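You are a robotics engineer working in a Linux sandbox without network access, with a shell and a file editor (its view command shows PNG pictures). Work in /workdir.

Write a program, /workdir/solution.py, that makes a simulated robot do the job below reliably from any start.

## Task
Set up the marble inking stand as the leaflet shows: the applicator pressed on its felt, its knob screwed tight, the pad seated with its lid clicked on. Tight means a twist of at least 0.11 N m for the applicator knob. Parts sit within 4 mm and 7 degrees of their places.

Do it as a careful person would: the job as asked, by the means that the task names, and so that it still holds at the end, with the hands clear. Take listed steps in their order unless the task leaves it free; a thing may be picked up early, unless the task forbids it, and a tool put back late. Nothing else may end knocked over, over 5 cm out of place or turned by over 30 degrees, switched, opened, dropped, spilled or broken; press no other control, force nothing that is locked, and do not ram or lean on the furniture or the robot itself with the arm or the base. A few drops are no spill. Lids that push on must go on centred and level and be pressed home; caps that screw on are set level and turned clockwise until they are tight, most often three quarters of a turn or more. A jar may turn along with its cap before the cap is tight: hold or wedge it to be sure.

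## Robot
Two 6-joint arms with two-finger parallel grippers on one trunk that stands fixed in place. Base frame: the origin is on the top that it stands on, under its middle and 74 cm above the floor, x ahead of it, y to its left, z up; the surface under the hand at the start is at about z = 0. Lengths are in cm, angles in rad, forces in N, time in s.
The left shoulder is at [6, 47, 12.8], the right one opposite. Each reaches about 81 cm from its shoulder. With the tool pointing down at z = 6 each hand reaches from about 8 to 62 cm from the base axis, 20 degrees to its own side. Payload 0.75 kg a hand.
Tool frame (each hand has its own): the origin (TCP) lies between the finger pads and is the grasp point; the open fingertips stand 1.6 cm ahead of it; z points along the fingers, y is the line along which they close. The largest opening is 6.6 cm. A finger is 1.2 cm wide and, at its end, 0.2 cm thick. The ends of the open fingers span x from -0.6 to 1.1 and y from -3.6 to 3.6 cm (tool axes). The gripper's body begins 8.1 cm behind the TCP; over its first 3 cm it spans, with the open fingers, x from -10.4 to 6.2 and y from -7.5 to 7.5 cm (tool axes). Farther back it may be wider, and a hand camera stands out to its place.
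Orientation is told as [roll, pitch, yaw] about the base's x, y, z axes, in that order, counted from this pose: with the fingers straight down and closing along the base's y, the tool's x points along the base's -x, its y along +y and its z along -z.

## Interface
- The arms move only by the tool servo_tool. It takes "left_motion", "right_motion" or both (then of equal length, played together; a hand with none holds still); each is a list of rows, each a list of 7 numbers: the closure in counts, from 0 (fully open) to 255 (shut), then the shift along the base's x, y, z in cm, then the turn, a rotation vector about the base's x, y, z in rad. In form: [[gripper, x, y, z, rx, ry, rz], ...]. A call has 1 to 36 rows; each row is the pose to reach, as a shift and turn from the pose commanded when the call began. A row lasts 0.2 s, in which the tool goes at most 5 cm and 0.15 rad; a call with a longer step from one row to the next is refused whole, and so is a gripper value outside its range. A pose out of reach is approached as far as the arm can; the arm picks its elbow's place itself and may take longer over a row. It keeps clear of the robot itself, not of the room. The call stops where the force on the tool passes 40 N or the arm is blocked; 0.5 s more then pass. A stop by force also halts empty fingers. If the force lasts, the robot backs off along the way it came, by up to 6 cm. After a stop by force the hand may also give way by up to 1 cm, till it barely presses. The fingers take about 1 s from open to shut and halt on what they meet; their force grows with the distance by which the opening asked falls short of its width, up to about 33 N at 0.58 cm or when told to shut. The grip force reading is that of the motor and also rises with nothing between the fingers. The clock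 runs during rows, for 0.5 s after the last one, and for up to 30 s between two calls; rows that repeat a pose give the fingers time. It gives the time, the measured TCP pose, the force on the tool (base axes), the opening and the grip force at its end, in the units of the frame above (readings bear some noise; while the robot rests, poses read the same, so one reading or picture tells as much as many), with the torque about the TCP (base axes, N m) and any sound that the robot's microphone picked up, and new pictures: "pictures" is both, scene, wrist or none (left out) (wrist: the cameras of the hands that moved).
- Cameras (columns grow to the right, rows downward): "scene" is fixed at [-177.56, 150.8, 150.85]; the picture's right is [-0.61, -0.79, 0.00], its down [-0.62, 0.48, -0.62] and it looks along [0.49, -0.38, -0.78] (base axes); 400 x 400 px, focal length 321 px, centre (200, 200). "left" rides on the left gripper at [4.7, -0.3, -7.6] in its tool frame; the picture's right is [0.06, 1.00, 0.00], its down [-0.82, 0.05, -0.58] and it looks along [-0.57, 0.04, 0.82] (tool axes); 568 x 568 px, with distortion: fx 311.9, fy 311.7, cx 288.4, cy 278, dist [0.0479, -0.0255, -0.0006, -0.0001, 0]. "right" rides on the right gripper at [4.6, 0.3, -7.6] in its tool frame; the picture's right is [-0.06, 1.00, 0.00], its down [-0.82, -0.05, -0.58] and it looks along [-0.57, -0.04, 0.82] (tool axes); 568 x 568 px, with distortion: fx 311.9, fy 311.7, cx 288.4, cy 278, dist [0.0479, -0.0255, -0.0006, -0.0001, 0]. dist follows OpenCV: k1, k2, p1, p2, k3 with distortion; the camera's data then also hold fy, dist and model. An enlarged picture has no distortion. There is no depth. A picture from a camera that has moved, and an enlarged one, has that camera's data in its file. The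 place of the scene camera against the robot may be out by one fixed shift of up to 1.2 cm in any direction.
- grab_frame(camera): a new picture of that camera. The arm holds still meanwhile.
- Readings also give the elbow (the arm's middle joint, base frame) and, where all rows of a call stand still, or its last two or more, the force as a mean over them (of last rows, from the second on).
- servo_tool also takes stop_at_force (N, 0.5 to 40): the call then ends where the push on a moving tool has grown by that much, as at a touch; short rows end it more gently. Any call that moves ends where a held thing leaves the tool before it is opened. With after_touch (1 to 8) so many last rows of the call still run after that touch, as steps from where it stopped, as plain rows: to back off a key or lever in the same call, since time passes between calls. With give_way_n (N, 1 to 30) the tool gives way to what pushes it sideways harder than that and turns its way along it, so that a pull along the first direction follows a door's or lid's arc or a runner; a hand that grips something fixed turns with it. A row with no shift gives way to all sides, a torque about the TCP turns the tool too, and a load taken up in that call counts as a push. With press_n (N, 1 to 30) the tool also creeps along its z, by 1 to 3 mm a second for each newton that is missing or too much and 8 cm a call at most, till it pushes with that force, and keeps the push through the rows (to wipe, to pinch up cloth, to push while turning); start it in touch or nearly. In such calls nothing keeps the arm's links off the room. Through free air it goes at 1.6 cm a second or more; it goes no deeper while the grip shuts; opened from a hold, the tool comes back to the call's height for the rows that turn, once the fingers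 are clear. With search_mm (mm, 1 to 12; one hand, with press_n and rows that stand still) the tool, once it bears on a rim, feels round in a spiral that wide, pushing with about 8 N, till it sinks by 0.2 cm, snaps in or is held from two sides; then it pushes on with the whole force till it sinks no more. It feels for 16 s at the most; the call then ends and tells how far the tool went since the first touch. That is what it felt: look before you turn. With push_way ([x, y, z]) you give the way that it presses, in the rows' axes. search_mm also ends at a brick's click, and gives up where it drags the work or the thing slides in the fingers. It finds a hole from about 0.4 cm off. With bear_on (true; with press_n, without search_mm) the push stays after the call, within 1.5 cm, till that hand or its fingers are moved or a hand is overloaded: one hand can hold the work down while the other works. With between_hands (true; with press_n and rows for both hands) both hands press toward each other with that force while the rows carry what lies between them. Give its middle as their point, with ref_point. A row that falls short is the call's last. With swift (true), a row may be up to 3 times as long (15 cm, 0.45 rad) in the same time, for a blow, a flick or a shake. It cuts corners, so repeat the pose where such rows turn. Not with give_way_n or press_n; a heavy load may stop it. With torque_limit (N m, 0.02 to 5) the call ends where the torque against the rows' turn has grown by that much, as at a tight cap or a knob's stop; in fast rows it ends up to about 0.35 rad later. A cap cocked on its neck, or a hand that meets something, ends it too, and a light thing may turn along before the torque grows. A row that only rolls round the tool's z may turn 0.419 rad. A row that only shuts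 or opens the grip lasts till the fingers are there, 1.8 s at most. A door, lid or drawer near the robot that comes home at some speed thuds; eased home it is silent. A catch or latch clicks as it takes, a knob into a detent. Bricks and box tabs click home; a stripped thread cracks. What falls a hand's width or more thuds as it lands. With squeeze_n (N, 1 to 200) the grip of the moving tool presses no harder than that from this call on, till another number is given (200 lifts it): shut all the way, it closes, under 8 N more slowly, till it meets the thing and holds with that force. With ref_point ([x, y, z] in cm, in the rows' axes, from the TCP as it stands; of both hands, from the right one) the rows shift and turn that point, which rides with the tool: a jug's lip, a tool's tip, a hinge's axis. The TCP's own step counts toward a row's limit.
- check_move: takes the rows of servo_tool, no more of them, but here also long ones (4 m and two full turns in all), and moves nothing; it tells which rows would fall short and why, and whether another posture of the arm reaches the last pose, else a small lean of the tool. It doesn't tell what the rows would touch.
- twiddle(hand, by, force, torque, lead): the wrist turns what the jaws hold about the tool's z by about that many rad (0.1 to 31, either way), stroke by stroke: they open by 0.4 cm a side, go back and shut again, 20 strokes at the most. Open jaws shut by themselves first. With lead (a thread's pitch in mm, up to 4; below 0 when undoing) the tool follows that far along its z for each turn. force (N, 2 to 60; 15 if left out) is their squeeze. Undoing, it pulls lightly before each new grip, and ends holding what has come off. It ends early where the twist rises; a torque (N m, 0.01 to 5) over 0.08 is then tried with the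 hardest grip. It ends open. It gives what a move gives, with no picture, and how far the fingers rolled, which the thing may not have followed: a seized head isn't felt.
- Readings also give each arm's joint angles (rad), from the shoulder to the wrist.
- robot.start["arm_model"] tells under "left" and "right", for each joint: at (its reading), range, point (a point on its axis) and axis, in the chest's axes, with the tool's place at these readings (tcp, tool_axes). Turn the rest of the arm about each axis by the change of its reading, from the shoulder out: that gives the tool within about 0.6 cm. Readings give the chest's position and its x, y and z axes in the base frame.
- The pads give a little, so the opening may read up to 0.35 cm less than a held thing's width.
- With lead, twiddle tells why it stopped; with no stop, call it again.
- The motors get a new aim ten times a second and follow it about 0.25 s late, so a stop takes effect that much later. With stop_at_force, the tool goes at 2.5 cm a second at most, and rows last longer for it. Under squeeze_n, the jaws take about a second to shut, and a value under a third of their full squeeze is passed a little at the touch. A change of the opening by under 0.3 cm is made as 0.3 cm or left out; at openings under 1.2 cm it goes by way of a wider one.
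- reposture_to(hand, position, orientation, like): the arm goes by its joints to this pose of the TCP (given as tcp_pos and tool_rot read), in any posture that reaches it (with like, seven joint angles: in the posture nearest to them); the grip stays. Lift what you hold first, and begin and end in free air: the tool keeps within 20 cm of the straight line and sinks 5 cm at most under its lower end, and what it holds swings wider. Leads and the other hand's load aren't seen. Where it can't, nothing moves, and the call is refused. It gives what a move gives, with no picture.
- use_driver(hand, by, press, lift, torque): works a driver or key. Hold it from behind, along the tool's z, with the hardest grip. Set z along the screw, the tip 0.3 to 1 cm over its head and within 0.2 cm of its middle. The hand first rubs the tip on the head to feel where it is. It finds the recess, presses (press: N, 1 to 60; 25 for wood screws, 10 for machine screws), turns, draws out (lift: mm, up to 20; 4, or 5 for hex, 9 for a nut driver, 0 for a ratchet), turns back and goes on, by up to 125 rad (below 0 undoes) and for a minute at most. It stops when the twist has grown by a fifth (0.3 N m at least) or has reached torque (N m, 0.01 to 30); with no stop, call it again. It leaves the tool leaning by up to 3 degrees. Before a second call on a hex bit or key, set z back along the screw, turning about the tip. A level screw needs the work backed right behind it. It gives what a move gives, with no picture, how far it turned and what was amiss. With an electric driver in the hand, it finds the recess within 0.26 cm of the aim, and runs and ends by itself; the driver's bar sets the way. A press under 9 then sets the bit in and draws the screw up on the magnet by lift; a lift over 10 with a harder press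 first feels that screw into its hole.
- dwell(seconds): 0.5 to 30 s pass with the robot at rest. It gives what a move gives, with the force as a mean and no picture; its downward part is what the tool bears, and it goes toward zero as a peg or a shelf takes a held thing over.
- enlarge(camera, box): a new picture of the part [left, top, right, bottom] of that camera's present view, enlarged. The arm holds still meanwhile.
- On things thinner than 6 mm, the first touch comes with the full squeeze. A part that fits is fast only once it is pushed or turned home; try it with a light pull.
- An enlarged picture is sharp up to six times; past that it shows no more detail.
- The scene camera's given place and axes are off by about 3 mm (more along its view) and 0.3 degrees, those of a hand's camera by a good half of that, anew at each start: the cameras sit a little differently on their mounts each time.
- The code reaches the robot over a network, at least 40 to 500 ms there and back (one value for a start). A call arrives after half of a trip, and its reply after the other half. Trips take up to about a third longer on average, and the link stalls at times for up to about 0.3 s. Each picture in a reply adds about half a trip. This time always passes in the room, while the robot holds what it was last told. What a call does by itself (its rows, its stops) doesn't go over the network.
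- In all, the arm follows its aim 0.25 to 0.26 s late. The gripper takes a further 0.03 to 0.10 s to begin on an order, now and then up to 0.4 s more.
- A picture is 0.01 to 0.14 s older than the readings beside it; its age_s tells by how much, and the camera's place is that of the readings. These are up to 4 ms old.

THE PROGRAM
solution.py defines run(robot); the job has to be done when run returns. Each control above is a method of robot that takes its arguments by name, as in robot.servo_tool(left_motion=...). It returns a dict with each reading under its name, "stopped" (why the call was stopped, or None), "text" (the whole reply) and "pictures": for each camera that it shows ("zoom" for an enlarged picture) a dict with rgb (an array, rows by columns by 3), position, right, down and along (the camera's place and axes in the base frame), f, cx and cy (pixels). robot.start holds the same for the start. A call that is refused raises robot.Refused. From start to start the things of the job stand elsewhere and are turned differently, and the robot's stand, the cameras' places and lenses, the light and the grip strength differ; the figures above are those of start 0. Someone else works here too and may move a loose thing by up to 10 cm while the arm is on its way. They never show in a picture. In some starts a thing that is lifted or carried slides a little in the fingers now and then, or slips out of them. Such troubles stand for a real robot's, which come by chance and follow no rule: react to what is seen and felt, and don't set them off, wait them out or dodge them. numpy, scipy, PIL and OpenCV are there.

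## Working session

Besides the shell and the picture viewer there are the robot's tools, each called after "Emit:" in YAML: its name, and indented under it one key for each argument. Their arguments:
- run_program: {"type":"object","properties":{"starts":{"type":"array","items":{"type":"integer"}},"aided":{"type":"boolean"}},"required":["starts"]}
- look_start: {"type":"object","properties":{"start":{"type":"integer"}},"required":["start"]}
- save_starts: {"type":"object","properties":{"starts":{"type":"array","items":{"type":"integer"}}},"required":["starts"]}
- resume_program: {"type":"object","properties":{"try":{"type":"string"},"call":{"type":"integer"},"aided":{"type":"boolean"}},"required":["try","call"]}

Start 0 reads:
t: 0.0
left_tcp_pos: [31.22, 33.96, 30.34]
left_tool_rot: [0.007, 0.012, -0.002]
left_wrist_force: [0.2, -0.5, 0.3]
left_moment: [0.02, 0.05, 0.01]
left_gripper_width: 6.59
left_grasp_force: 0.1
left_joint angles: [0.478, -0.213, 0.0, 1.55, -0.002, 1.819, 0.475]
left_elbow: [5.6, 47.2, 43.4]
right_tcp_pos: [39.56, -46.97, 20.35]
right_tool_rot: [-0.002, 0.014, 0.006]
right_wrist_force: [0.2, 1.0, -0.8]
right_moment: [0.02, -0.03, -0.02]
right_gripper_width: 6.59
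right_grasp_force: 0.1
right_joint angles: [0.002, -0.066, 0.0, 1.73, -0.002, 1.492, -0.003]
right_elbow: [9.99, -47.01, 43.11]
chest position: [-0.0, 0.0, 12.8]
chest axes: [[1.0, 0.0, 0.0], [0.0, 1.0, 0.0], [0.0, 0.0, 1.0]]
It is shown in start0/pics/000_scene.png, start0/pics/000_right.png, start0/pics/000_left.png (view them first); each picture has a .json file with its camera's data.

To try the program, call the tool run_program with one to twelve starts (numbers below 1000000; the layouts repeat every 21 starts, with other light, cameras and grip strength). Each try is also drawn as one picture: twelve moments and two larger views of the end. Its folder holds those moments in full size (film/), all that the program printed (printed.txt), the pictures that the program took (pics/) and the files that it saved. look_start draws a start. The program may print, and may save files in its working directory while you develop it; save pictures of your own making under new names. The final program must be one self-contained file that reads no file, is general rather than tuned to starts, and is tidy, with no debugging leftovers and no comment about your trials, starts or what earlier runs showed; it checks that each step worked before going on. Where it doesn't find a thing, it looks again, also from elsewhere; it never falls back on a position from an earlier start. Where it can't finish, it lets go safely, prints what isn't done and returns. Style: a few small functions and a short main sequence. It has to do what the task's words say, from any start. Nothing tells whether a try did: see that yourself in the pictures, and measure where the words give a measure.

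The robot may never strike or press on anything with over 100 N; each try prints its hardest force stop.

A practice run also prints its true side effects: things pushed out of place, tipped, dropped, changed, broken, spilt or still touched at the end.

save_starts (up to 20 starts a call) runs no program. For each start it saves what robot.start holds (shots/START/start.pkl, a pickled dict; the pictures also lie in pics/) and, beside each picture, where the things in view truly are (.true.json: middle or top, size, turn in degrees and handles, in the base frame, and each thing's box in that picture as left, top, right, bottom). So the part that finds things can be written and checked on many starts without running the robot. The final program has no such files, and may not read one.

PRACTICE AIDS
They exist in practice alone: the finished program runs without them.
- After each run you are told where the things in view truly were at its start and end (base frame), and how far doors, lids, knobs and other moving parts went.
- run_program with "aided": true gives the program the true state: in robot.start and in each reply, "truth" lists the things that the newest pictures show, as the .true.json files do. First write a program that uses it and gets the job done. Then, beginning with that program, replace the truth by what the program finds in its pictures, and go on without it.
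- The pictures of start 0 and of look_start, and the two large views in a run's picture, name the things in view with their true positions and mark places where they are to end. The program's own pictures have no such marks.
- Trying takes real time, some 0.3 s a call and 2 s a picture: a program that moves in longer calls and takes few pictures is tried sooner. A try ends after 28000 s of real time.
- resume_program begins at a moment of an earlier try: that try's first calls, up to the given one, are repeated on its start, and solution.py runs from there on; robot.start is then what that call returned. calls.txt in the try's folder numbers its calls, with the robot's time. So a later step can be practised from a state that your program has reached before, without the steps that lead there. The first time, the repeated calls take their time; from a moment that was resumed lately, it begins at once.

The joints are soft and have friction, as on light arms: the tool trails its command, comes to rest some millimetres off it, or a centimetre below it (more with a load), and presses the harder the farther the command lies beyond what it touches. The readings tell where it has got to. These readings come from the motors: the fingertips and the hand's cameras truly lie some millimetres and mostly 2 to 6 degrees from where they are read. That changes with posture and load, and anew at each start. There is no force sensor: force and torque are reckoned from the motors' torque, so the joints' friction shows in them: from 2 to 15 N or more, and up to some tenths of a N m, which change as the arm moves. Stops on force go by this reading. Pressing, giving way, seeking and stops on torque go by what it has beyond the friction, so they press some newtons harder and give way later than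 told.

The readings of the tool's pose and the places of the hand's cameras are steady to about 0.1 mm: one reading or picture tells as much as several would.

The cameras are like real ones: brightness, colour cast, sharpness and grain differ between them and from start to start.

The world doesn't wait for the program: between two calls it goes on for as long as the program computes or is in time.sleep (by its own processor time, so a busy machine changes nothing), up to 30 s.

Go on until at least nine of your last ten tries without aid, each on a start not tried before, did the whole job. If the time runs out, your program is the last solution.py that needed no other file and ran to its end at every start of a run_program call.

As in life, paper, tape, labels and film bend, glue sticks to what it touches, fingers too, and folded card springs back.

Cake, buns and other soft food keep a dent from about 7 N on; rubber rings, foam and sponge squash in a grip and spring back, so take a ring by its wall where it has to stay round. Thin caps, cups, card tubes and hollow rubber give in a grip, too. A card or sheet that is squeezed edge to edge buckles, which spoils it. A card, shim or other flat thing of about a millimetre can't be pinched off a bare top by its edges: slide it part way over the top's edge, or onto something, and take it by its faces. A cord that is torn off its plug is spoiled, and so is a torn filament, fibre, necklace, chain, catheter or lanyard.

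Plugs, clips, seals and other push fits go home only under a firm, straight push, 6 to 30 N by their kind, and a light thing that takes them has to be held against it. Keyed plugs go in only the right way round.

```bash
cd /workdir; ls -laR . | head -50; cat start0/pics/*.json; nproc; free -g; python3 --version
```

```text
.:
total 16
drwxr-xr-x  4 agent agent 4096 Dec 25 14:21 .
drwxr-xr-x 22 root  root  4096 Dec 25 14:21 ..
drwxr-xr-x  2 agent agent 4096 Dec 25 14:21 pics
drwxr-xr-x  3 agent agent 4096 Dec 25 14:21 start0

./pics:
total 8
drwxr-xr-x 2 agent agent 4096 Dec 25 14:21 .
drwxr-xr-x 4 agent agent 4096 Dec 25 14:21 ..

./start0:
total 12
drwxr-xr-x 3 agent agent 4096 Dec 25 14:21 .
drwxr-xr-x 4 agent agent 4096 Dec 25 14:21 ..
drwxr-xr-x 2 agent agent 4096 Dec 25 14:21 pics

./start0/pics:
total 1052
drwxr-xr-x 2 agent agent   4096 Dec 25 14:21 .
drwxr-xr-x 3 agent agent   4096 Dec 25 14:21 ..
-rw-r--r-- 1 agent agent    275 Jan  1  1970 000_left.json
-rw-r--r-- 1 agent agent 378711 Jan  1  1970 000_left.png
-rw-r--r-- 1 agent agent    276 Jan  1  1970 000_right.json
-rw-r--r-- 1 agent agent 361801 Jan  1  1970 000_right.png
-rw-r--r-- 1 agent agent    198 Jan  1  1970 000_scene.json
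-rw-r--r-- 1 agent agent 308641 Jan  1  1970 000_scene.png
{"position": [26.67, 33.62, 38.08], "right": [-0.0586, 0.9983, 0.0083], "down": [0.8243, 0.0437, 0.5644], "along": [0.5631, 0.0399, -0.8255], "f": 311.9, "cx": 288.4, "cy": 278.0, "fy": 311.7, "dist": [0.0479, -0.0255, -0.0006, -0.0001, 0], "model": "radial", "age_s": 0.032}{"position": [35.0, -46.7, 27.96], "right": [0.0546, 0.9985, -0.0032], "down": [0.8257, -0.0434, 0.5624], "along": [0.5614, -0.0334, -0.8269], "f": 311.9, "cx": 288.4, "cy": 278.0, "fy": 311.7, "dist": [0.0479, -0.0255, -0.0006, -0.0001, 0], "model": "radial", "age_s": 0.034}{"position": [-177.56, 150.8, 150.85], "right": [-0.6116, -0.7911, 0.0], "down": [-0.6177, 0.4776, -0.6248], "along": [0.4943, -0.3821, -0.7808], "f": 321.4, "cx": 200.0, "cy": 200.0, "age_s": 0.11}2
               total        used        free      shared  buff/cache   available
Mem:               3           0           3           0           0           3
Swap:              0           0           0
Python 3.13.15
```

View /workdir/start0/pics/000_scene.png

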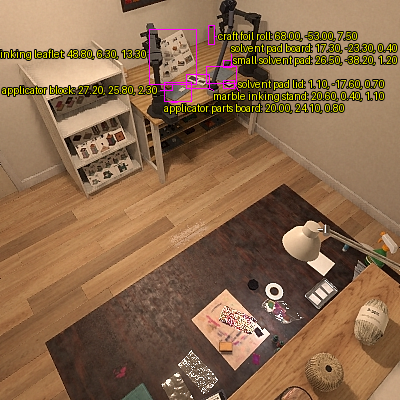

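View /workdir/start0/pics/000_left.png

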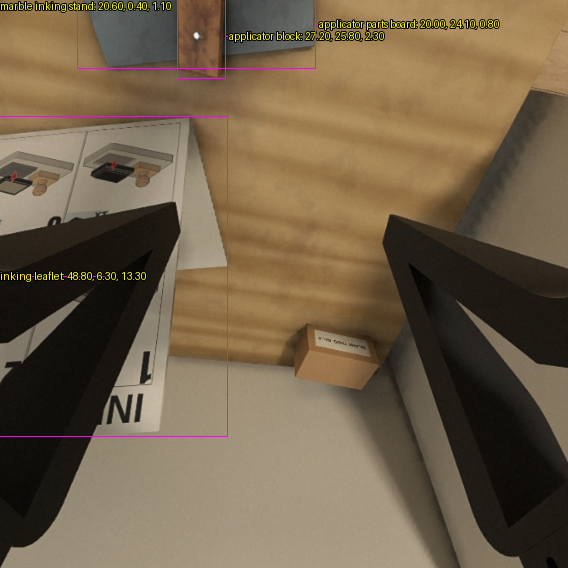

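View /workdir/start0/pics/000_right.png

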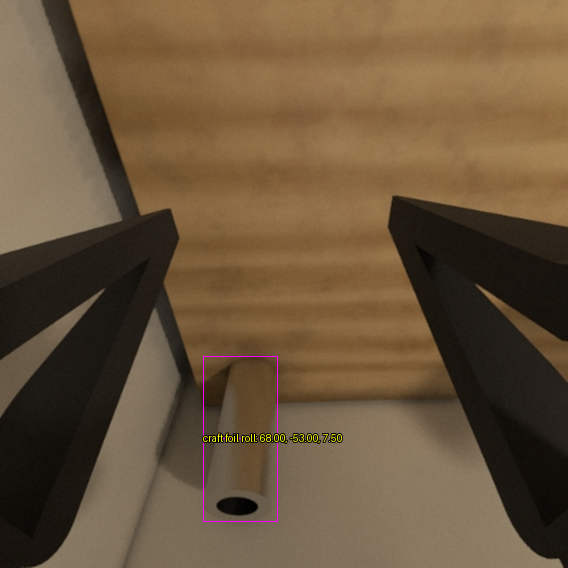

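Emit:
save_starts:
  starts: [0,1,2,3,4,5,6,7,8,9,10,11,12,13,14,15,16,17,18,19]

```text
shots/0: start.pkl, pics/000_scene.true.json, pics/000_right.true.json, pics/000_left.true.json
shots/1: start.pkl, pics/000_scene.true.json, pics/000_right.true.json, pics/000_left.true.json
shots/2: start.pkl, pics/000_scene.true.json, pics/000_right.true.json, pics/000_left.true.json
shots/3: start.pkl, pics/000_scene.true.json, pics/000_right.true.json, pics/000_left.true.json
shots/4: start.pkl, pics/000_scene.true.json, pics/000_right.true.json, pics/000_left.true.json
shots/5: start.pkl, pics/000_scene.true.json, pics/000_right.true.json, pics/000_left.true.json
shots/6: start.pkl, pics/000_scene.true.json, pics/000_right.true.json, pics/000_left.true.json
shots/7: start.pkl, pics/000_scene.true.json, pics/000_right.true.json, pics/000_left.true.json
shots/8: start.pkl, pics/000_scene.true.json, pics/000_right.true.json, pics/000_left.true.json
shots/9: start.pkl, pics/000_scene.true.json, pics/000_right.true.json, pics/000_left.true.json
shots/10: start.pkl, pics/000_scene.true.json, pics/000_right.true.json, pics/000_left.true.json
shots/11: start.pkl, pics/000_scene.true.json, pics/000_right.true.json, pics/000_left.true.json
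shots/12: start.pkl, pics/000_scene.true.json, pics/000_right.true.json, pics/000_left.true.json
shots/13: start.pkl, pics/000_scene.true.json, pics/000_right.true.json, pics/000_left.true.json
shots/14: start.pkl, pics/000_scene.true.json, pics/000_right.true.json, pics/000_left.true.json
shots/15: start.pkl, pics/000_scene.true.json, pics/000_right.true.json, pics/000_left.true.json
shots/16: start.pkl, pics/000_scene.true.json, pics/000_right.true.json, pics/000_left.true.json
shots/17: start.pkl, pics/000_scene.true.json, pics/000_right.true.json, pics/000_left.true.json
shots/18: start.pkl, pics/000_scene.true.json, pics/000_right.true.json, pics/000_left.true.json
shots/19: start.pkl, pics/000_scene.true.json, pics/000_right.true.json, pics/000_left.true.json
```

Emit:
look_start:
  start: 1

```text
t: 0.0
left_tcp_pos: [29.0, 35.4, 30.35]
left_tool_rot: [0.007, 0.011, -0.002]
left_wrist_force: [-0.5, -0.5, 0.1]
left_moment: [-0.02, -0.02, -0.01]
left_gripper_width: 6.59
left_grasp_force: 0.1
left_joint angles: [0.468, -0.298, 0.0, 1.63, -0.002, 1.822, 0.466]
left_elbow: [3.19, 48.41, 43.21]
right_tcp_pos: [39.56, -47.08, 20.33]
right_tool_rot: [-0.004, 0.014, 0.002]
right_wrist_force: [0.1, 0.6, 0.7]
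right_moment: [0.0, 0.02, 0.02]
right_gripper_width: 6.59
right_grasp_force: 0.0
right_joint angles: [-0.002, -0.066, 0.0, 1.731, -0.003, 1.491, -0.003]
right_elbow: [10.03, -47.0, 43.1]
chest position: [-0.01, 0.02, 12.79]
chest axes: [[1.0, 0.0, 0.0], [0.0, 1.0, 0.0], [0.0, 0.0, 1.0]]
pictures: runs/002_start1/pics/000_scene.png, runs/002_start1/pics/000_right.png, runs/002_start1/pics/000_left.png
```

```bash
cd /workdir; ls shots/0 shots/0/pics; for f in shots/0/pics/*.true.json; do echo $f; cat $f; echo; done; python3 -c "
import pickle
d=pickle.load(open('shots/0/start.pkl','rb'))
for k,v in d.items():
    if k=='pictures':
        for c,p in v.items(): print(c,{a:(b if a!='rgb' else b.shape) for a,b in p.items()})
    else: print(k,repr(v))
"
```

```text
shots/0:
pics
start.pkl

shots/0/pics:
000_left.json
000_left.png
000_left.true.json
000_right.json
000_right.png
000_right.true.json
000_scene.json
000_scene.png
000_scene.true.json
shots/0/pics/000_left.true.json
{"time_s": 0.0, "things": [{"name": "marble inking stand", "centre": [20.6, 0.4, 1.1], "size": [17.6, 9.6, 2.1], "yaw": 18.0, "tilt": 0, "foot_top_z": [0.0, 2.1], "box": [-5, -9, -2, 2]}, {"name": "applicator block", "centre": [27.2, 25.8, 2.3], "size": [5.6, 3.6, 3.0], "yaw": -1.0, "tilt": 0, "foot_top_z": [0.8, 3.8], "box": [177, -11, 225, 78]}, {"name": "small solvent pad", "centre": [26.5, -38.2, 1.2], "size": [7.6, 5.2, 2.3], "yaw": 126.0, "tilt": 0, "foot_top_z": [0.0, 2.3]}, {"name": "solvent pad lid", "centre": [1.1, -17.6, 0.7], "size": [7.6, 5.2, 1.3], "yaw": -177.0, "tilt": 0, "foot_top_z": [0.0, 1.3]}, {"name": "craft foil roll", "centre": [68.0, -53.0, 7.5], "size": [6.2, 5.9, 15.0], "yaw": 90.0, "tilt": 0, "foot_top_z": [0.0, 15.0]}, {"name": "applicator parts board", "centre": [20.0, 24.1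, 0.8], "size": [20.0, 18.0, 1.6], "yaw": -76.0, "tilt": 0, "foot_top_z": [0.0, 1.6], "box": [77, -19, 315, 68]}, {"name": "solvent pad board", "centre": [17.3, -23.3, 0.4], "size": [20.0, 18.0, 0.8], "yaw": -76.0, "tilt": 0, "foot_top_z": [0.0, 0.8]}, {"name": "inking leaflet", "centre": [48.8, 6.3, 13.3], "size": [42.0, 19.3, 26.5], "yaw": -76.0, "tilt": 0, "foot_top_z": [0.0, 26.5], "box": [-8, 116, 227, 436]}]}
shots/0/pics/000_right.true.json
{"time_s": 0.0, "things": [{"name": "marble inking stand", "centre": [20.6, 0.4, 1.1], "size": [17.6, 9.6, 2.1], "yaw": 18.0, "tilt": 0, "foot_top_z": [0.0, 2.1]}, {"name": "applicator block", "centre": [27.2, 25.8, 2.3], "size": [5.6, 3.6, 3.0], "yaw": -1.0, "tilt": 0, "foot_top_z": [0.8, 3.8]}, {"name": "small solvent pad", "centre": [26.5, -38.2, 1.2], "size": [7.6, 5.2, 2.3], "yaw": 126.0, "tilt": 0, "foot_top_z": [0.0, 2.3]}, {"name": "solvent pad lid", "centre": [1.1, -17.6, 0.7], "size": [7.6, 5.2, 1.3], "yaw": -177.0, "tilt": 0, "foot_top_z": [0.0, 1.3]}, {"name": "craft foil roll", "centre": [68.0, -53.0, 7.5], "size": [6.2, 5.9, 15.0], "yaw": 90.0, "tilt": 0, "foot_top_z": [0.0, 15.0], "box": [203, 356, 277, 521]}, {"name": "applicator parts board", "centre": [20.0, 24.1, 0.8], "size": [20.0, 18.0, 1.6], "yaw": -76.0, "tilt": 0, "foot_top_z": [0.0, 1.6]}, {"name": "solvent pad board", "centre": [17.3, -23.3, 0.4], "size": [20.0, 18.0, 0.8], "yaw": -76.0, "tilt": 0, "foot_top_z": [0.0, 0.8]}, {"name": "inking leaflet", "centre": [48.8, 6.3, 13.3], "size": [42.0, 19.3, 26.5], "yaw": -76.0, "tilt": 0, "foot_top_z": [0.0, 26.5]}]}
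shots/0/pics/000_scene.true.json
{"time_s": 0.0, "things": [{"name": "marble inking stand", "centre": [20.6, 0.4, 1.1], "size": [17.6, 9.6, 2.1], "yaw": 18.0, "tilt": 0, "foot_top_z": [0.0, 2.1], "box": [186, 74, 209, 88]}, {"name": "applicator block", "centre": [27.2, 25.8, 2.3], "size": [5.6, 3.6, 3.0], "yaw": -1.0, "tilt": 0, "foot_top_z": [0.8, 3.8], "box": [164, 84, 172, 90]}, {"name": "small solvent pad", "centre": [26.5, -38.2, 1.2], "size": [7.6, 5.2, 2.3], "yaw": 126.0, "tilt": 0, "foot_top_z": [0.0, 2.3], "box": [223, 60, 231, 67]}, {"name": "solvent pad lid", "centre": [1.1, -17.6, 0.7], "size": [7.6, 5.2, 1.3], "yaw": -177.0, "tilt": 0, "foot_top_z": [0.0, 1.3], "box": [223, 80, 234, 88]}, {"name": "craft foil roll", "centre": [68.0, -53.0, 7.5], "size": [6.2, 5.9, 15.0], "yaw": 90.0, "tilt": 0, "foot_top_z": [0.0, 15.0], "box": [208, 25, 214, 44]}, {"name": "applicator parts board", "centre": [20.0, 24.1, 0.8], "size": [20.0, 18.0, 1.6], "yaw": -76.0, "tilt": 0, "foot_top_z": [0.0, 1.6], "box": [164, 82, 191, 101]}, {"name": "solvent pad board", "centre": [17.3, -23.3, 0.4], "size": [20.0, 18.0, 0.8], "yaw": -76.0, "tilt": 0, "foot_top_z": [0.0, 0.8], "box": [206, 66, 236, 83]}, {"name": "inking leaflet", "centre": [48.8, 6.3, 13.3], "size": [42.0, 19.3, 26.5], "yaw": -76.0, "tilt": 0, "foot_top_z": [0.0, 26.5], "box": [149, 29, 196, 84]}]}
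stopped None
text 't: 0.0\nleft_tcp_pos: [31.22, 33.96, 30.34]\nleft_tool_rot: [0.007, 0.012, -0.002]\nleft_wrist_force: [0.2, -0.5, 0.3]\nleft_moment: [0.02, 0.05, 0.01]\nleft_gripper_width: 6.59\nleft_grasp_force: 0.1\nleft_joint angles: [0.478, -0.213, 0.0, 1.55, -0.002, 1.819, 0.475]\nleft_elbow: [5.6, 47.2, 43.4]\nright_tcp_pos: [39.56, -46.97, 20.35]\nright_tool_rot: [-0.002, 0.014, 0.006]\nright_wrist_force: [0.2, 1.0, -0.8]\nright_moment: [0.02, -0.03, -0.02]\nright_gripper_width: 6.59\nright_grasp_force: 0.1\nright_joint angles: [0.002, -0.066, 0.0, 1.73, -0.002, 1.492, -0.003]\nright_elbow: [9.99, -47.01, 43.11]\nchest position: [-0.0, 0.0, 12.8]\nchest axes: [[1.0, 0.0, 0.0], [0.0, 1.0, 0.0], [0.0, 0.0, 1.0]]'
t 0.0
left_tcp_pos [31.22, 33.96, 30.34]
left_tool_rot [0.007, 0.012, -0.002]
left_wrist_force [0.2, -0.5, 0.3]
left_moment [0.02, 0.05, 0.01]
left_gripper_width 6.59
left_grasp_force 0.1
left_joint angles [0.478, -0.213, 0.0, 1.55, -0.002, 1.819, 0.475]
left_elbow [5.6, 47.2, 43.4]
right_tcp_pos [39.56, -46.97, 20.35]
right_tool_rot [-0.002, 0.014, 0.006]
right_wrist_force [0.2, 1.0, -0.8]
right_moment [0.02, -0.03, -0.02]
right_gripper_width 6.59
right_grasp_force 0.1
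right_joint angles [0.002, -0.066, 0.0, 1.73, -0.002, 1.492, -0.003]
right_elbow [9.99, -47.01, 43.11]
chest position [-0.0, 0.0, 12.8]
chest axes [[1.0, 0.0, 0.0], [0.0, 1.0, 0.0], [0.0, 0.0, 1.0]]
scene {'position': array([-177.56,  150.8 ,  150.85]), 'right': array([-0.6116, -0.7911,  0.    ]), 'down': array([-0.6177,  0.4776, -0.6248]), 'along': array([ 0.4943, -0.3821, -0.7808]), 'f': 321.4, 'cx': 200.0, 'cy': 200.0, 'age_s': 0.11, 'rgb': (400, 400, 3)}
right {'position': array([ 35.  , -46.7 ,  27.96]), 'right': array([ 0.0546,  0.9985, -0.0032]), 'down': array([ 0.8257, -0.0434,  0.5624]), 'along': array([ 0.5614, -0.0334, -0.8269]), 'f': 311.9, 'cx': 288.4, 'cy': 278.0, 'fy': 311.7, 'dist': array([ 0.0479, -0.0255, -0.0006, -0.0001,  0.    ]), 'model': 'radial', 'age_s': 0.034, 'rgb': (568, 568, 3)}
left {'position': array([26.67, 33.62, 38.08]), 'right': array([-0.0586,  0.9983,  0.0083]), 'down': array([0.8243, 0.0437, 0.5644]), 'along': array([ 0.5631,  0.0399, -0.8255]), 'f': 311.9, 'cx': 288.4, 'cy': 278.0, 'fy': 311.7, 'dist': array([ 0.0479, -0.0255, -0.0006, -0.0001,  0.    ]), 'model': 'radial', 'age_s': 0.032, 'rgb': (568, 568, 3)}
arm_model {'left': {'at': [0.47787, -0.21241, 0.0, 1.55073, -0.00122, 1.81776, 0.47543], 'range': [[-3.05433, 3.05433], [-1.81514, 1.22173], [0.0, 0.0], [0.03491, 3.10669], [-3.05433, 3.05433], [-1.8326, 2.19911], [-3.05433, 3.05433]], 'point': [[6.0, 47.0, -4.8], [6.0, 47.0, 0.0], [6.0, 47.0, 0.0], [5.55, 47.23, 30.58], [22.84, 38.28, 35.19], [31.48, 33.81, 37.5], [31.35, 33.89, 27.02]], 'axis': [[0.0, 0.0, -1.0], [0.4598, 0.888, 0.0], [0.0, 0.0, 0.0], [0.4598, 0.888, 0.0], [-0.8641, 0.4475, -0.2304], [0.4596, 0.8881, 0.0012], [0.0123, -0.0077, 0.9999]], 'slides': [False, False, False, False, False, False, False], 'tcp': [31.24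, 33.96, 17.53], 'tool_axes': [[-0.9999, 0.0012, 0.0115], [0.0013, 1.0, 0.0077], [-0.0115, 0.0077, -0.9999]]}, 'right': {'at': [0.00209, -0.06562, 0.0, 1.72997, -0.00244, 1.49191, -0.00349], 'range': [[-3.05433, 3.05433], [-1.81514, 1.22173], [0.0, 0.0], [0.03491, 3.10669], [-3.05433, 3.05433], [-1.8326, 2.19911], [-3.05433, 3.05433]], 'point': [[6.0, -47.0, -4.8], [6.0, -47.0, 0.0], [6.0, -47.0, 0.0], [9.97, -46.99, 30.33], [29.89, -46.95, 28.46], [39.84, -46.93, 27.53], [39.69, -46.96, 17.06]], 'axis': [[0.0, 0.0, 1.0], [-0.0021, 1.0, 0.0], [0.0, 0.0, 0.0], [-0.0021, 1.0, 0.0], [0.9956, 0.0021, -0.0934], [-0.0023, 1.0, -0.0024], [-0.0147, -0.0024, -0.9999]], 'slides': [False, False, False, False, False, False, False], 'tcp': [39.56, -46.98, 7.56], 'tool_axes': [[-0.9999, -0.0049, 0.0139], [-0.005, 1.0, -0.0024], [-0.0139, -0.0024, -0.9999]]}}
```

View /workdir/runs/002_start1/pics/000_scene.png

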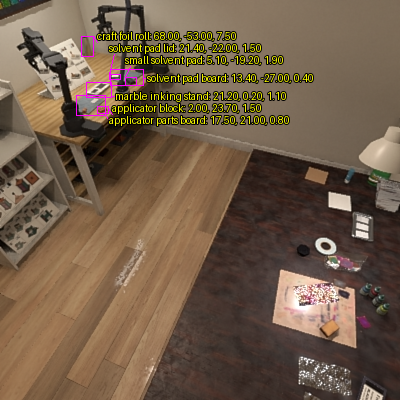

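```bash
cd /workdir; python3 -c "
import json,pickle
import numpy as np
for s in range(20):
    d=pickle.load(open(f'shots/{s}/start.pkl','rb'))
    t=json.load(open(f'shots/{s}/pics/000_scene.true.json'))
    p=d['pictures']['scene']
    print('---',s,d['left_tcp_pos'],d['left_tool_rot'],d['right_tcp_pos'],d['right_tool_rot'],p['position'],p['f'],p['rgb'].shape,d['pictures']['left']['f'])
    for th in t['things']:
        print('   ',th['name'].ljust(24),th['centre'],th['size'],th['yaw'],th['tilt'],th['foot_top_z'],{k:v for k,v in th.items() if k not in ('name','centre','size','yaw','tilt','foot_top_z','box')})
"
```

```text
--- 0 [31.22, 33.96, 30.34] [0.007, 0.012, -0.002] [39.56, -46.97, 20.35] [-0.002, 0.014, 0.006] [-177.56  150.8   150.85] 321.4 (400, 400, 3) 311.9
    marble inking stand      [20.6, 0.4, 1.1] [17.6, 9.6, 2.1] 18.0 0 [0.0, 2.1] {}
    applicator block         [27.2, 25.8, 2.3] [5.6, 3.6, 3.0] -1.0 0 [0.8, 3.8] {}
    small solvent pad        [26.5, -38.2, 1.2] [7.6, 5.2, 2.3] 126.0 0 [0.0, 2.3] {}
    solvent pad lid          [1.1, -17.6, 0.7] [7.6, 5.2, 1.3] -177.0 0 [0.0, 1.3] {}
    craft foil roll          [68.0, -53.0, 7.5] [6.2, 5.9, 15.0] 90.0 0 [0.0, 15.0] {}
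    applicator parts board   [20.0, 24.1, 0.8] [20.0, 18.0, 1.6] -76.0 0 [0.0, 1.6] {}
    solvent pad board        [17.3, -23.3, 0.4] [20.0, 18.0, 0.8] -76.0 0 [0.0, 0.8] {}
    inking leaflet           [48.8, 6.3, 13.3] [42.0, 19.3, 26.5] -76.0 0 [0.0, 26.5] {}
--- 1 [29.0, 35.4, 30.35] [0.007, 0.011, -0.002] [39.56, -47.08, 20.33] [-0.004, 0.014, 0.002] [-126.84  171.3   110.17] 300.6 (400, 400, 3) 311.9
    marble inking stand      [21.2, 0.2, 1.1] [17.6, 9.6, 2.1] -90.0 0 [0.0, 2.1] {}
    applicator block         [2.0, 23.7, 1.5] [5.6, 3.6, 3.0] -114.0 0 [0.0, 3.0] {}
    small solvent pad        [5.1, -19.2, 1.9] [7.6, 5.2, 2.3] 155.0 10 [0.0, 3.8] {}
    solvent pad lid          [21.4, -22.0, 1.5] [7.6, 5.2, 1.3] -151.0 0 [0.8, 2.1] {}
    craft foil roll          [68.0, -53.0, 7.5] [6.2, 5.9, 15.0] 90.0 0 [0.0, 15.0] {}
    applicator parts board   [17.5, 21.0, 0.8] [20.0, 18.0, 1.6] -89.0 0 [0.0, 1.6] {}
    solvent pad board        [13.4, -27.0, 0.4] [20.0, 18.0, 0.8] -98.0 0 [0.0, 0.8] {}
--- 2 [33.15, 34.65, 29.64] [0.007, 0.012, 0.0] [28.92, 0.74, 21.42] [-0.012, 0.007, 0.005] [-177.11  -18.75  122.86] 239.2 (400, 400, 3) 311.9
    marble inking stand      [20.0, -4.1, 1.1] [17.6, 9.6, 2.1] -148.0 0 [0.0, 2.1] {}
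    applicator block         [25.6, 15.3, 2.1] [5.6, 3.6, 3.0] 161.0 14 [0.0, 4.2] {}
    small solvent pad        [5.2, -27.0, 1.8] [7.6, 5.2, 2.3] -19.0 9 [0.0, 3.6] {}
    solvent pad lid          [19.3, -19.3, 1.5] [7.6, 5.2, 1.3] -29.0 0 [0.8, 2.1] {}
    inking leaflet           [48.9, -6.0, 13.3] [42.0, 19.3, 26.5] -110.0 0 [0.0, 26.5] {}
    applicator parts board   [15.9, 25.7, 0.8] [20.0, 18.0, 1.6] -86.0 0 [0.0, 1.6] {}
    solvent pad board        [15.6, -25.8, 0.4] [20.0, 18.0, 0.8] -94.0 0 [0.0, 0.8] {}
    blank tag carton         [67.0, 48.0, 3.0] [12.0, 7.0, 6.0] -98.0 0 [0.0, 6.0] {}
--- 3 [30.41, 35.18, 27.52] [0.007, 0.012, 0.0] [39.56, -47.08, 20.31] [-0.002, 0.014, 0.002] [-48.73 268.84 114.05] 347.4 (400, 400, 3) 311.9
    marble inking stand      [20.2, -1.3, 1.1] [17.6, 9.6, 2.1] -129.0 0 [0.0, 2.1] {}
    applicator block         [28.4, 22.3, 2.0] [5.6, 3.6, 3.0] 107.0 22 [-0.1, 4.1] {}
    small solvent pad        [12.3, -17.7, 2.0] [7.6, 5.2, 2.3] -74.0 0 [0.8, 3.1] {}
    applicator parts board   [16.6, 26.9, 0.8] [20.0, 18.0, 1.6] -73.0 0 [0.0, 1.6] {}
    craft foil roll          [68.0, -53.0, 7.5] [6.2, 5.9, 15.0] 90.0 0 [0.0, 15.0] {}
    solvent pad board        [15.7, -27.6, 0.4] [20.0, 18.0, 0.8] -116.0 0 [0.0, 0.8] {}
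    inking leaflet           [46.9, -7.8, 13.3] [42.0, 19.3, 26.5] -103.0 0 [0.0, 26.5] {}
--- 4 [30.64, 33.21, 27.68] [0.007, 0.011, -0.002] [39.56, -47.06, 20.37] [-0.002, 0.014, 0.002] [-173.11  172.02  134.09] 344.1 (400, 400, 3) 311.9
    marble inking stand      [19.7, 0.9, 1.1] [17.6, 9.6, 2.1] 19.0 0 [0.0, 2.1] {}
    applicator block         [20.6, 23.4, 2.3] [5.6, 3.6, 3.0] -117.0 0 [0.8, 3.8] {}
    small solvent pad        [13.1, -25.6, 2.0] [7.6, 5.2, 2.3] 65.0 0 [0.8, 3.1] {}
    applicator knob          [18.5, 40.3, 1.3] [2.8, 2.8, 3.8] -152.0 76 [-1.0, 3.6] {}
    solvent pad lid          [20.9, -14.5, 1.1] [7.6, 5.2, 1.3] -31.0 9 [0.0, 2.1] {}
    craft foil roll          [68.0, -53.0, 7.5] [6.2, 5.9, 15.0] 90.0 0 [0.0, 15.0] {}
    applicator parts board   [11.8, 23.8, 0.8] [20.0, 18.0, 1.6] -70.0 0 [0.0, 1.6] {}
    inking leaflet           [47.3, 8.5, 13.3] [42.0, 19.3, 26.5] -72.0 0 [0.0, 26.5] {}
    solvent pad board        [12.5, -26.7, 0.4] [20.0, 18.0, 0.8] -97.0 0 [0.0, 0.8] {}
--- 5 [28.33, 34.7, 27.92] [0.007, 0.011, -0.002] [39.56, -46.94, 20.35] [0.0, 0.014, 0.004] [-176.09  124.88  116.15] 253.0 (400, 400, 3) 311.9
    marble inking stand      [22.1, -2.0, 1.1] [17.6, 9.6, 2.1] 158.0 0 [0.0, 2.1] {}
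    applicator block         [22.8, 31.4, 1.9] [5.6, 3.6, 3.0] -44.0 16 [0.0, 3.8] {}
    small solvent pad        [5.4, -14.9, 1.7] [7.6, 5.2, 2.3] -62.0 8 [0.0, 3.5] {}
    craft foil roll          [68.0, -53.0, 7.5] [6.2, 5.9, 15.0] 90.0 0 [0.0, 15.0] {}
    applicator parts board   [11.7, 26.6, 0.8] [20.0, 18.0, 1.6] -79.0 0 [0.0, 1.6] {}
    inking leaflet           [48.2, -12.8, 13.3] [42.0, 19.3, 26.5] -80.0 0 [0.0, 26.5] {}
    solvent pad board        [13.5, -24.4, 0.4] [20.0, 18.0, 0.8] -110.0 0 [0.0, 0.8] {}
--- 6 [37.26, 43.51, 24.9] [0.003, 0.014, 0.0] [39.53, -47.05, 20.33] [-0.002, 0.014, 0.004] [-53.07 267.38 118.96] 345.1 (400, 400, 3) 311.9
    marble inking stand      [22.5, 5.4, 1.1] [17.6, 9.6, 2.1] 21.0 0 [0.0, 2.1] {}
    applicator block         [26.9, 28.5, 1.5] [5.6, 3.6, 3.0] 77.0 0 [0.0, 3.0] {}
    craft foil roll          [68.0, -53.0, 7.5] [6.2, 5.9, 15.0] 90.0 0 [0.0, 15.0] {}
    blank tag carton         [67.0, 48.0, 3.0] [12.0, 7.0, 6.0] -98.0 0 [0.0, 6.0] {}
    solvent pad board        [15.8, -25.1, 0.4] [20.0, 18.0, 0.8] -104.0 0 [0.0, 0.8] {}
    applicator parts board   [12.4, 26.0, 0.8] [20.0, 18.0, 1.6] -91.0 0 [0.0, 1.6] {}
    inking leaflet           [49.2, 6.3, 13.3] [42.0, 19.3, 26.5] -98.0 0 [0.0, 26.5] {}
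--- 7 [30.06, 42.53, 31.53] [0.004, 0.012, 0.0] [39.55, -46.95, 20.35] [-0.002, 0.014, 0.005] [-152.77  167.31  155.23] 315.2 (400, 400, 3) 311.9
    marble inking stand      [17.5, -3.1, 1.1] [17.6, 9.6, 2.1] -19.0 0 [0.0, 2.1] {}
    applicator block         [26.7, 14.5, 1.5] [5.6, 3.6, 3.0] -61.0 0 [0.0, 3.0] {}
    small solvent pad        [19.1, -16.5, 2.0] [7.6, 5.2, 2.3] -138.0 0 [0.8, 3.1] {}
    solvent pad lid          [28.5, -25.0, 1.4] [7.6, 5.2, 1.3] -152.0 9 [0.0, 2.7] {}
    craft foil roll          [68.0, -53.0, 7.5] [6.2, 5.9, 15.0] 90.0 0 [0.0, 15.0] {}
    solvent pad board        [18.9, -23.7, 0.4] [20.0, 18.0, 0.8] -97.0 0 [0.0, 0.8] {}
    applicator parts board   [15.0, 26.5, 0.8] [20.0, 18.0, 1.6] -90.0 0 [0.0, 1.6] {}
--- 8 [31.1, 41.77, 24.8] [0.003, 0.011, 0.0] [39.53, -46.98, 20.33] [0.0, 0.014, 0.004] [-135.6   185.3    74.69] 281.1 (400, 400, 3) 311.9
    marble inking stand      [18.8, 4.7, 1.1] [17.6, 9.6, 2.1] -14.0 0 [0.0, 2.1] {}
    craft foil roll          [68.0, -53.0, 7.5] [6.2, 5.9, 15.0] 90.0 0 [0.0, 15.0] {}
    applicator parts board   [13.2, 26.1, 0.8] [20.0, 18.0, 1.6] -78.0 0 [0.0, 1.6] {}
    solvent pad board        [18.1, -19.1, 0.4] [20.0, 18.0, 0.8] -59.0 0 [0.0, 0.8] {}
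    blank tag carton         [67.0, 48.0, 3.0] [12.0, 7.0, 6.0] -98.0 0 [0.0, 6.0] {}
--- 9 [39.66, 47.05, 27.7] [-0.002, 0.014, 0.0] [31.47, -40.29, 28.3] [-0.005, 0.012, 0.0] [ 183.95 -192.03  125.8 ] 382.6 (400, 400, 3) 311.9
    marble inking stand      [16.7, 1.9, 1.1] [17.6, 9.6, 2.1] -49.0 0 [0.0, 2.1] {}
    white blending felt      [20.8, -20.1, 1.8] [5.4, 3.4, 0.3] 83.0 0 [1.6, 1.9] {}
    applicator block         [24.2, -29.8, 2.3] [5.6, 3.6, 3.0] 11.0 0 [0.8, 3.8] {}
    small solvent pad        [26.8, 27.1, 2.0] [7.6, 5.2, 2.3] 158.0 0 [0.8, 3.1] {}
    solvent pad lid          [26.9, 16.0, 1.5] [7.6, 5.2, 1.3] -1.0 0 [0.8, 2.1] {}
    applicator parts board   [16.1, -24.1, 0.8] [20.0, 18.0, 1.6] 83.0 0 [0.0, 1.6] {}
    solvent pad board        [18.3, 23.3, 0.4] [20.0, 18.0, 0.8] 90.0 0 [0.0, 0.8] {}
--- 10 [31.54, 48.35, 24.06] [0.002, 0.012, 0.0] [39.55, -47.13, 20.34] [-0.003, 0.014, -0.002] [-121.18  197.7   140.73] 363.7 (400, 400, 3) 311.9
    marble inking stand      [19.9, 3.0, 1.1] [17.6, 9.6, 2.1] -143.0 0 [0.0, 2.1] {}
    applicator block         [6.6, 23.8, 1.9] [5.6, 3.6, 3.0] 46.0 8 [0.0, 3.9] {}
    small solvent pad        [4.5, -15.2, 1.6] [7.6, 5.2, 2.3] -167.0 6 [0.0, 3.2] {}
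    solvent pad lid          [21.8, -21.7, 1.5] [7.6, 5.2, 1.3] -145.0 0 [0.8, 2.1] {}
    craft foil roll          [68.0, -53.0, 7.5] [6.2, 5.9, 15.0] 90.0 0 [0.0, 15.0] {}
    applicator parts board   [18.3, 25.1, 0.8] [20.0, 18.0, 1.6] -89.0 0 [0.0, 1.6] {}
    solvent pad board        [14.8, -27.1, 0.4] [20.0, 18.0, 0.8] -104.0 0 [0.0, 0.8] {}
    inking leaflet           [47.0, -8.8, 13.3] [42.0, 19.3, 26.5] -106.0 0 [0.0, 26.5] {}
    blank tag carton         [67.0, 48.0, 3.0] [12.0, 7.0, 6.0] -98.0 0 [0.0, 6.0] {}
--- 11 [31.9, 36.58, 29.96] [0.007, 0.012, 0.0] [39.53, -46.95, 20.32] [0.0, 0.016, 0.002] [-171.14  174.9   131.9 ] 348.4 (400, 400, 3) 311.9
    marble inking stand      [18.8, 0.4, 1.1] [17.6, 9.6, 2.1] 41.0 0 [0.0, 2.1] {}
    applicator block         [2.6, 22.4, 1.5] [5.6, 3.6, 3.0] -76.0 0 [0.0, 3.0] {}
    small solvent pad        [13.7, -24.1, 2.0] [7.6, 5.2, 2.3] 113.0 0 [0.8, 3.1] {}
    solvent pad lid          [27.7, -20.6, 0.7] [7.6, 5.2, 1.3] -25.0 0 [0.0, 1.3] {}
    craft foil roll          [68.0, -53.0, 7.5] [6.2, 5.9, 15.0] 90.0 0 [0.0, 15.0] {}
    applicator parts board   [16.6, 22.3, 0.8] [20.0, 18.0, 1.6] -85.0 0 [0.0, 1.6] {}
    solvent pad board        [10.4, -24.9, 0.4] [20.0, 18.0, 0.8] -86.0 0 [0.0, 0.8] {}
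    inking leaflet           [45.2, -5.4, 13.3] [42.0, 19.3, 26.5] -94.0 0 [0.0, 26.5] {}
--- 12 [33.74, 41.64, 33.88] [0.002, 0.01, 0.002] [39.49, -47.07, 20.35] [-0.002, 0.014, -0.003] [-125.41  166.54  116.15] 281.0 (400, 400, 3) 311.9
    marble inking stand      [16.8, -2.8, 1.1] [17.6, 9.6, 2.1] -90.0 0 [0.0, 2.1] {}
    applicator block         [22.9, 12.6, 1.5] [5.6, 3.6, 3.0] -151.0 0 [0.0, 3.0] {}
    small solvent pad        [21.9, -20.2, 1.2] [7.6, 5.2, 2.3] 151.0 0 [0.0, 2.3] {}
    solvent pad lid          [-3.3, -21.9, 1.5] [7.6, 5.2, 1.3] -19.0 0 [0.8, 2.1] {}
    craft foil roll          [63.0, -58.0, 7.5] [6.2, 5.9, 15.0] 90.0 0 [0.0, 15.0] {}
    blank tag carton         [62.0, 43.0, 3.0] [12.0, 7.0, 6.0] -98.0 0 [0.0, 6.0] {}
    inking leaflet           [43.5, -4.7, 13.3] [42.0, 19.3, 26.5] -99.0 0 [0.0, 26.5] {}
--- 13 [32.28, 46.16, 32.95] [0.0, 0.011, 0.002] [39.55, -46.97, 20.36] [-0.002, 0.014, -0.002] [-100.82  186.5   103.24] 234.2 (400, 400, 3) 311.9
    marble inking stand      [20.8, 3.2, 1.1] [17.6, 9.6, 2.1] -145.0 0 [0.0, 2.1] {}
    applicator block         [27.8, 26.3, 2.3] [5.6, 3.6, 3.0] -62.0 0 [0.8, 3.8] {}
    small solvent pad        [2.0, -28.2, 2.0] [7.6, 5.2, 2.3] -117.0 0 [0.8, 3.1] {}
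    solvent pad lid          [20.6, -15.8, 1.2] [7.6, 5.2, 1.3] -178.0 8 [0.0, 2.4] {}
    craft foil roll          [68.0, -53.0, 7.5] [6.2, 5.9, 15.0] 90.0 0 [0.0, 15.0] {}
    applicator parts board   [19.4, 24.7, 0.8] [20.0, 18.0, 1.6] -87.0 0 [0.0, 1.6] {}
    solvent pad board        [9.4, -23.7, 0.4] [20.0, 18.0, 0.8] -112.0 0 [0.0, 0.8] {}
--- 14 [33.85, 49.07, 30.76] [-0.002, 0.014, 0.0] [39.54, -46.95, 20.34] [0.002, 0.014, -0.002] [-176.4   249.07   84.16] 497.7 (400, 400, 3) 311.9
    marble inking stand      [20.2, -1.1, 1.1] [17.6, 9.6, 2.1] 3.0 0 [0.0, 2.1] {}
    applicator block         [21.2, 17.3, 2.3] [5.6, 3.6, 3.0] -122.0 0 [0.8, 3.8] {}
    solvent pad lid          [2.1, -18.8, 1.1] [7.6, 5.2, 1.3] 116.0 6 [0.0, 2.2] {}
    craft foil roll          [68.0, -53.0, 7.5] [6.2, 5.9, 15.0] 90.0 0 [0.0, 15.0] {}
    solvent pad board        [13.6, -23.8, 0.4] [20.0, 18.0, 0.8] -100.0 0 [0.0, 0.8] {}
    applicator parts board   [14.8, 25.4, 0.8] [20.0, 18.0, 1.6] -86.0 0 [0.0, 1.6] {}
    blank tag carton         [67.0, 48.0, 3.0] [12.0, 7.0, 6.0] -98.0 0 [0.0, 6.0] {}
--- 15 [26.94, 31.96, 31.93] [0.006, 0.011, -0.002] [39.57, -47.1, 20.37] [-0.002, 0.012, 0.002] [-123.55  185.09   88.55] 279.3 (400, 400, 3) 311.9
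    marble inking stand      [23.7, 0.4, 1.1] [17.6, 9.6, 2.1] 84.0 0 [0.0, 2.1] {}
    applicator block         [2.3, 22.2, 1.9] [5.6, 3.6, 3.0] -17.0 10 [0.0, 3.9] {}
    small solvent pad        [21.0, -26.0, 2.0] [7.6, 5.2, 2.3] 179.0 0 [0.8, 3.1] {}
    applicator knob          [18.3, 33.1, 2.2] [2.8, 2.8, 3.8] 138.0 90 [0.6, 3.8] {}
    solvent pad lid          [23.9, -17.4, 1.3] [7.6, 5.2, 1.3] -176.0 9 [0.0, 2.6] {}
    craft foil roll          [68.0, -53.0, 7.5] [6.2, 5.9, 15.0] 90.0 0 [0.0, 15.0] {}
    applicator parts board   [15.1, 24.2, 0.8] [20.0, 18.0, 1.6] -111.0 0 [0.0, 1.6] {}
    inking leaflet           [46.2, 7.5, 13.3] [42.0, 19.3, 26.5] -87.0 0 [0.0, 26.5] {}
    solvent pad board        [14.3, -24.7, 0.4] [20.0, 18.0, 0.8] -112.0 0 [0.0, 0.8] {}
--- 16 [31.52, 48.45, 27.68] [0.002, 0.013, 0.002] [28.86, 0.88, 21.32] [-0.017, 0.01, 0.005] [-176.96  174.45  127.13] 349.1 (400, 400, 3) 311.9
    marble inking stand      [22.3, -1.0, 1.1] [17.6, 9.6, 2.1] 42.0 0 [0.0, 2.1] {}
    small solvent pad        [2.4, -28.2, 1.2] [7.6, 5.2, 2.3] -9.0 0 [0.0, 2.3] {}
    solvent pad lid          [27.0, -19.0, 1.5] [7.6, 5.2, 1.3] 28.0 0 [0.8, 2.1] {}
    inking leaflet           [48.4, -4.6, 13.3] [42.0, 19.3, 26.5] -79.0 0 [0.0, 26.5] {}
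    solvent pad board        [18.4, -23.9, 0.4] [20.0, 18.0, 0.8] -96.0 0 [0.0, 0.8] {}
    applicator parts board   [10.5, 25.9, 0.8] [20.0, 18.0, 1.6] -96.0 0 [0.0, 1.6] {}
    blank tag carton         [67.0, 48.0, 3.0] [12.0, 7.0, 6.0] -98.0 0 [0.0, 6.0] {}
--- 17 [31.27, 48.62, 28.56] [0.002, 0.011, 0.0] [39.52, -47.02, 20.35] [0.002, 0.014, -0.005] [-154.58  105.69  149.23] 241.7 (400, 400, 3) 311.9
    marble inking stand      [18.3, -0.7, 1.1] [17.6, 9.6, 2.1] -120.0 0 [0.0, 2.1] {}
    small solvent pad        [3.9, -19.1, 1.7] [7.6, 5.2, 2.3] 17.0 7 [0.0, 3.4] {}
    applicator knob          [19.4, 27.2, 2.2] [2.8, 2.8, 3.8] 121.0 90 [0.6, 3.8] {}
    solvent pad lid          [20.6, -24.3, 1.5] [7.6, 5.2, 1.3] -103.0 0 [0.8, 2.1] {}
    craft foil roll          [68.0, -53.0, 7.5] [6.2, 5.9, 15.0] 90.0 0 [0.0, 15.0] {}
    applicator parts board   [15.0, 26.5, 0.8] [20.0, 18.0, 1.6] -90.0 0 [0.0, 1.6] {}
    solvent pad board        [14.4, -23.6, 0.4] [20.0, 18.0, 0.8] -97.0 0 [0.0, 0.8] {}
    blank tag carton         [67.0, 48.0, 3.0] [12.0, 7.0, 6.0] -98.0 0 [0.0, 6.0] {}
--- 18 [31.53, 41.74, 24.05] [0.005, 0.01, 0.0] [39.55, -46.99, 20.34] [-0.002, 0.014, 0.005] [-167.52  161.93   78.48] 302.6 (400, 400, 3) 311.9
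    marble inking stand      [18.8, 0.0, 1.1] [17.6, 9.6, 2.1] 41.0 0 [0.0, 2.1] {}
    applicator block         [1.5, 26.0, 1.5] [5.6, 3.6, 3.0] 71.0 0 [0.0, 3.0] {}
    small solvent pad        [10.6, -19.6, 2.0] [7.6, 5.2, 2.3] 18.0 0 [0.8, 3.1] {}
    applicator parts board   [18.7, 26.4, 0.8] [20.0, 18.0, 1.6] -92.0 0 [0.0, 1.6] {}
    craft foil roll          [68.0, -53.0, 7.5] [6.2, 5.9, 15.0] 90.0 0 [0.0, 15.0] {}
    solvent pad board        [17.8, -24.8, 0.4] [20.0, 18.0, 0.8] -62.0 0 [0.0, 0.8] {}
    blank tag carton         [67.0, 48.0, 3.0] [12.0, 7.0, 6.0] -98.0 0 [0.0, 6.0] {}
--- 19 [27.53, 39.75, 31.53] [0.003, 0.009, 0.0] [39.56, -46.98, 20.33] [0.001, 0.014, 0.0] [-168.62  167.11  143.18] 325.4 (400, 400, 3) 311.9
    marble inking stand      [21.8, 2.6, 1.1] [17.6, 9.6, 2.1] -115.0 0 [0.0, 2.1] {}
    applicator block         [4.1, 13.4, 1.9] [5.6, 3.6, 3.0] -58.0 16 [0.0, 3.8] {}
    small solvent pad        [27.2, -13.6, 1.2] [7.6, 5.2, 2.3] -119.0 0 [0.0, 2.3] {}
    applicator knob          [15.9, 29.1, 2.2] [2.8, 2.8, 3.8] -155.0 90 [0.6, 3.8] {}
    craft foil roll          [68.0, -53.0, 7.5] [6.2, 5.9, 15.0] 90.0 0 [0.0, 15.0] {}
    applicator parts board   [13.5, 25.6, 0.8] [20.0, 18.0, 1.6] -89.0 0 [0.0, 1.6] {}
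    solvent pad board        [15.2, -24.9, 0.4] [20.0, 18.0, 0.8] -120.0 0 [0.0, 0.8] {}
    inking leaflet           [47.0, 10.5, 13.3] [42.0, 19.3, 26.5] -95.0 0 [0.0, 26.5] {}
```

```bash
mkdir -p /workdir/dev; cd /workdir; cat > dev/base.py <<'EOF'
import numpy as np, cv2, math, pickle
from scipy.spatial.transform import Rotation as Rot
R0 = np.diag([-1.0, 1.0, -1.0])
def rpy_to_R(rpy): return Rot.from_euler('xyz', rpy).as_matrix() @ R0
def R_to_rpy(R): return Rot.from_matrix(R @ R0).as_euler('xyz')
class Arm:
    def __init__(s, robot, side):
        s.robot, s.side = robot, side
        s.r = robot.start; s.grip = 0
    @property
    def p(s): return np.array(s.r[s.side + '_tcp_pos'])
    @property
    def R(s): return rpy_to_R(s.r[s.side + '_tool_rot'])
    def move(s, p=None, R=None, grip=None, step=4.0, **kw):
        d = np.zeros(3) if p is None else np.array(p) - s.p
        w = np.zeros(3) if R is None else Rot.from_matrix(R @ s.R.T).as_rotvec()
        if grip is not None: s.grip = grip
        n = int(max(1, math.ceil(np.linalg.norm(d) / step), math.ceil(np.linalg.norm(w) / 0.14)))
        rows = [[s.grip, *(d * k / n), *(w * k / n)] for k in range(1, n + 1)]
        rows = [[float(v) for v in r] for r in rows]
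        s.r = s.robot.servo_tool(**{s.side + '_motion': rows}, **kw)
        return s.r
EOF
cat dev/base.py > solution.py; cat >> solution.py <<'EOF'
def run(robot):
    L, Rr = Arm(robot, 'left'), Arm(robot, 'right')
    def show(r): print(r['text']); print()
    show(L.move([25, 20, 30], rpy_to_R([0, -0.3, -0.3]), pictures='wrist'))
    show(L.move([24, 5, 28], rpy_to_R([0, -0.5, 0.0]), pictures='wrist'))
    robot.enlarge(camera='left', box=[100, 0, 468, 368])
    show(L.move([18, 3, 22], rpy_to_R([0, 0.3, 0.0]), pictures='wrist'))
    show(L.move([12, 3, 14], rpy_to_R([0, 0.3, 0.0]), pictures='wrist'))
    show(L.move([18, 24, 22], rpy_to_R([0, 0.3, 0.0]), pictures='wrist'))
    show(Rr.move([18, -24, 25], rpy_to_R([0, 0.3, 0.0]), pictures='wrist'))
EOF
```

```text
(no output)
```

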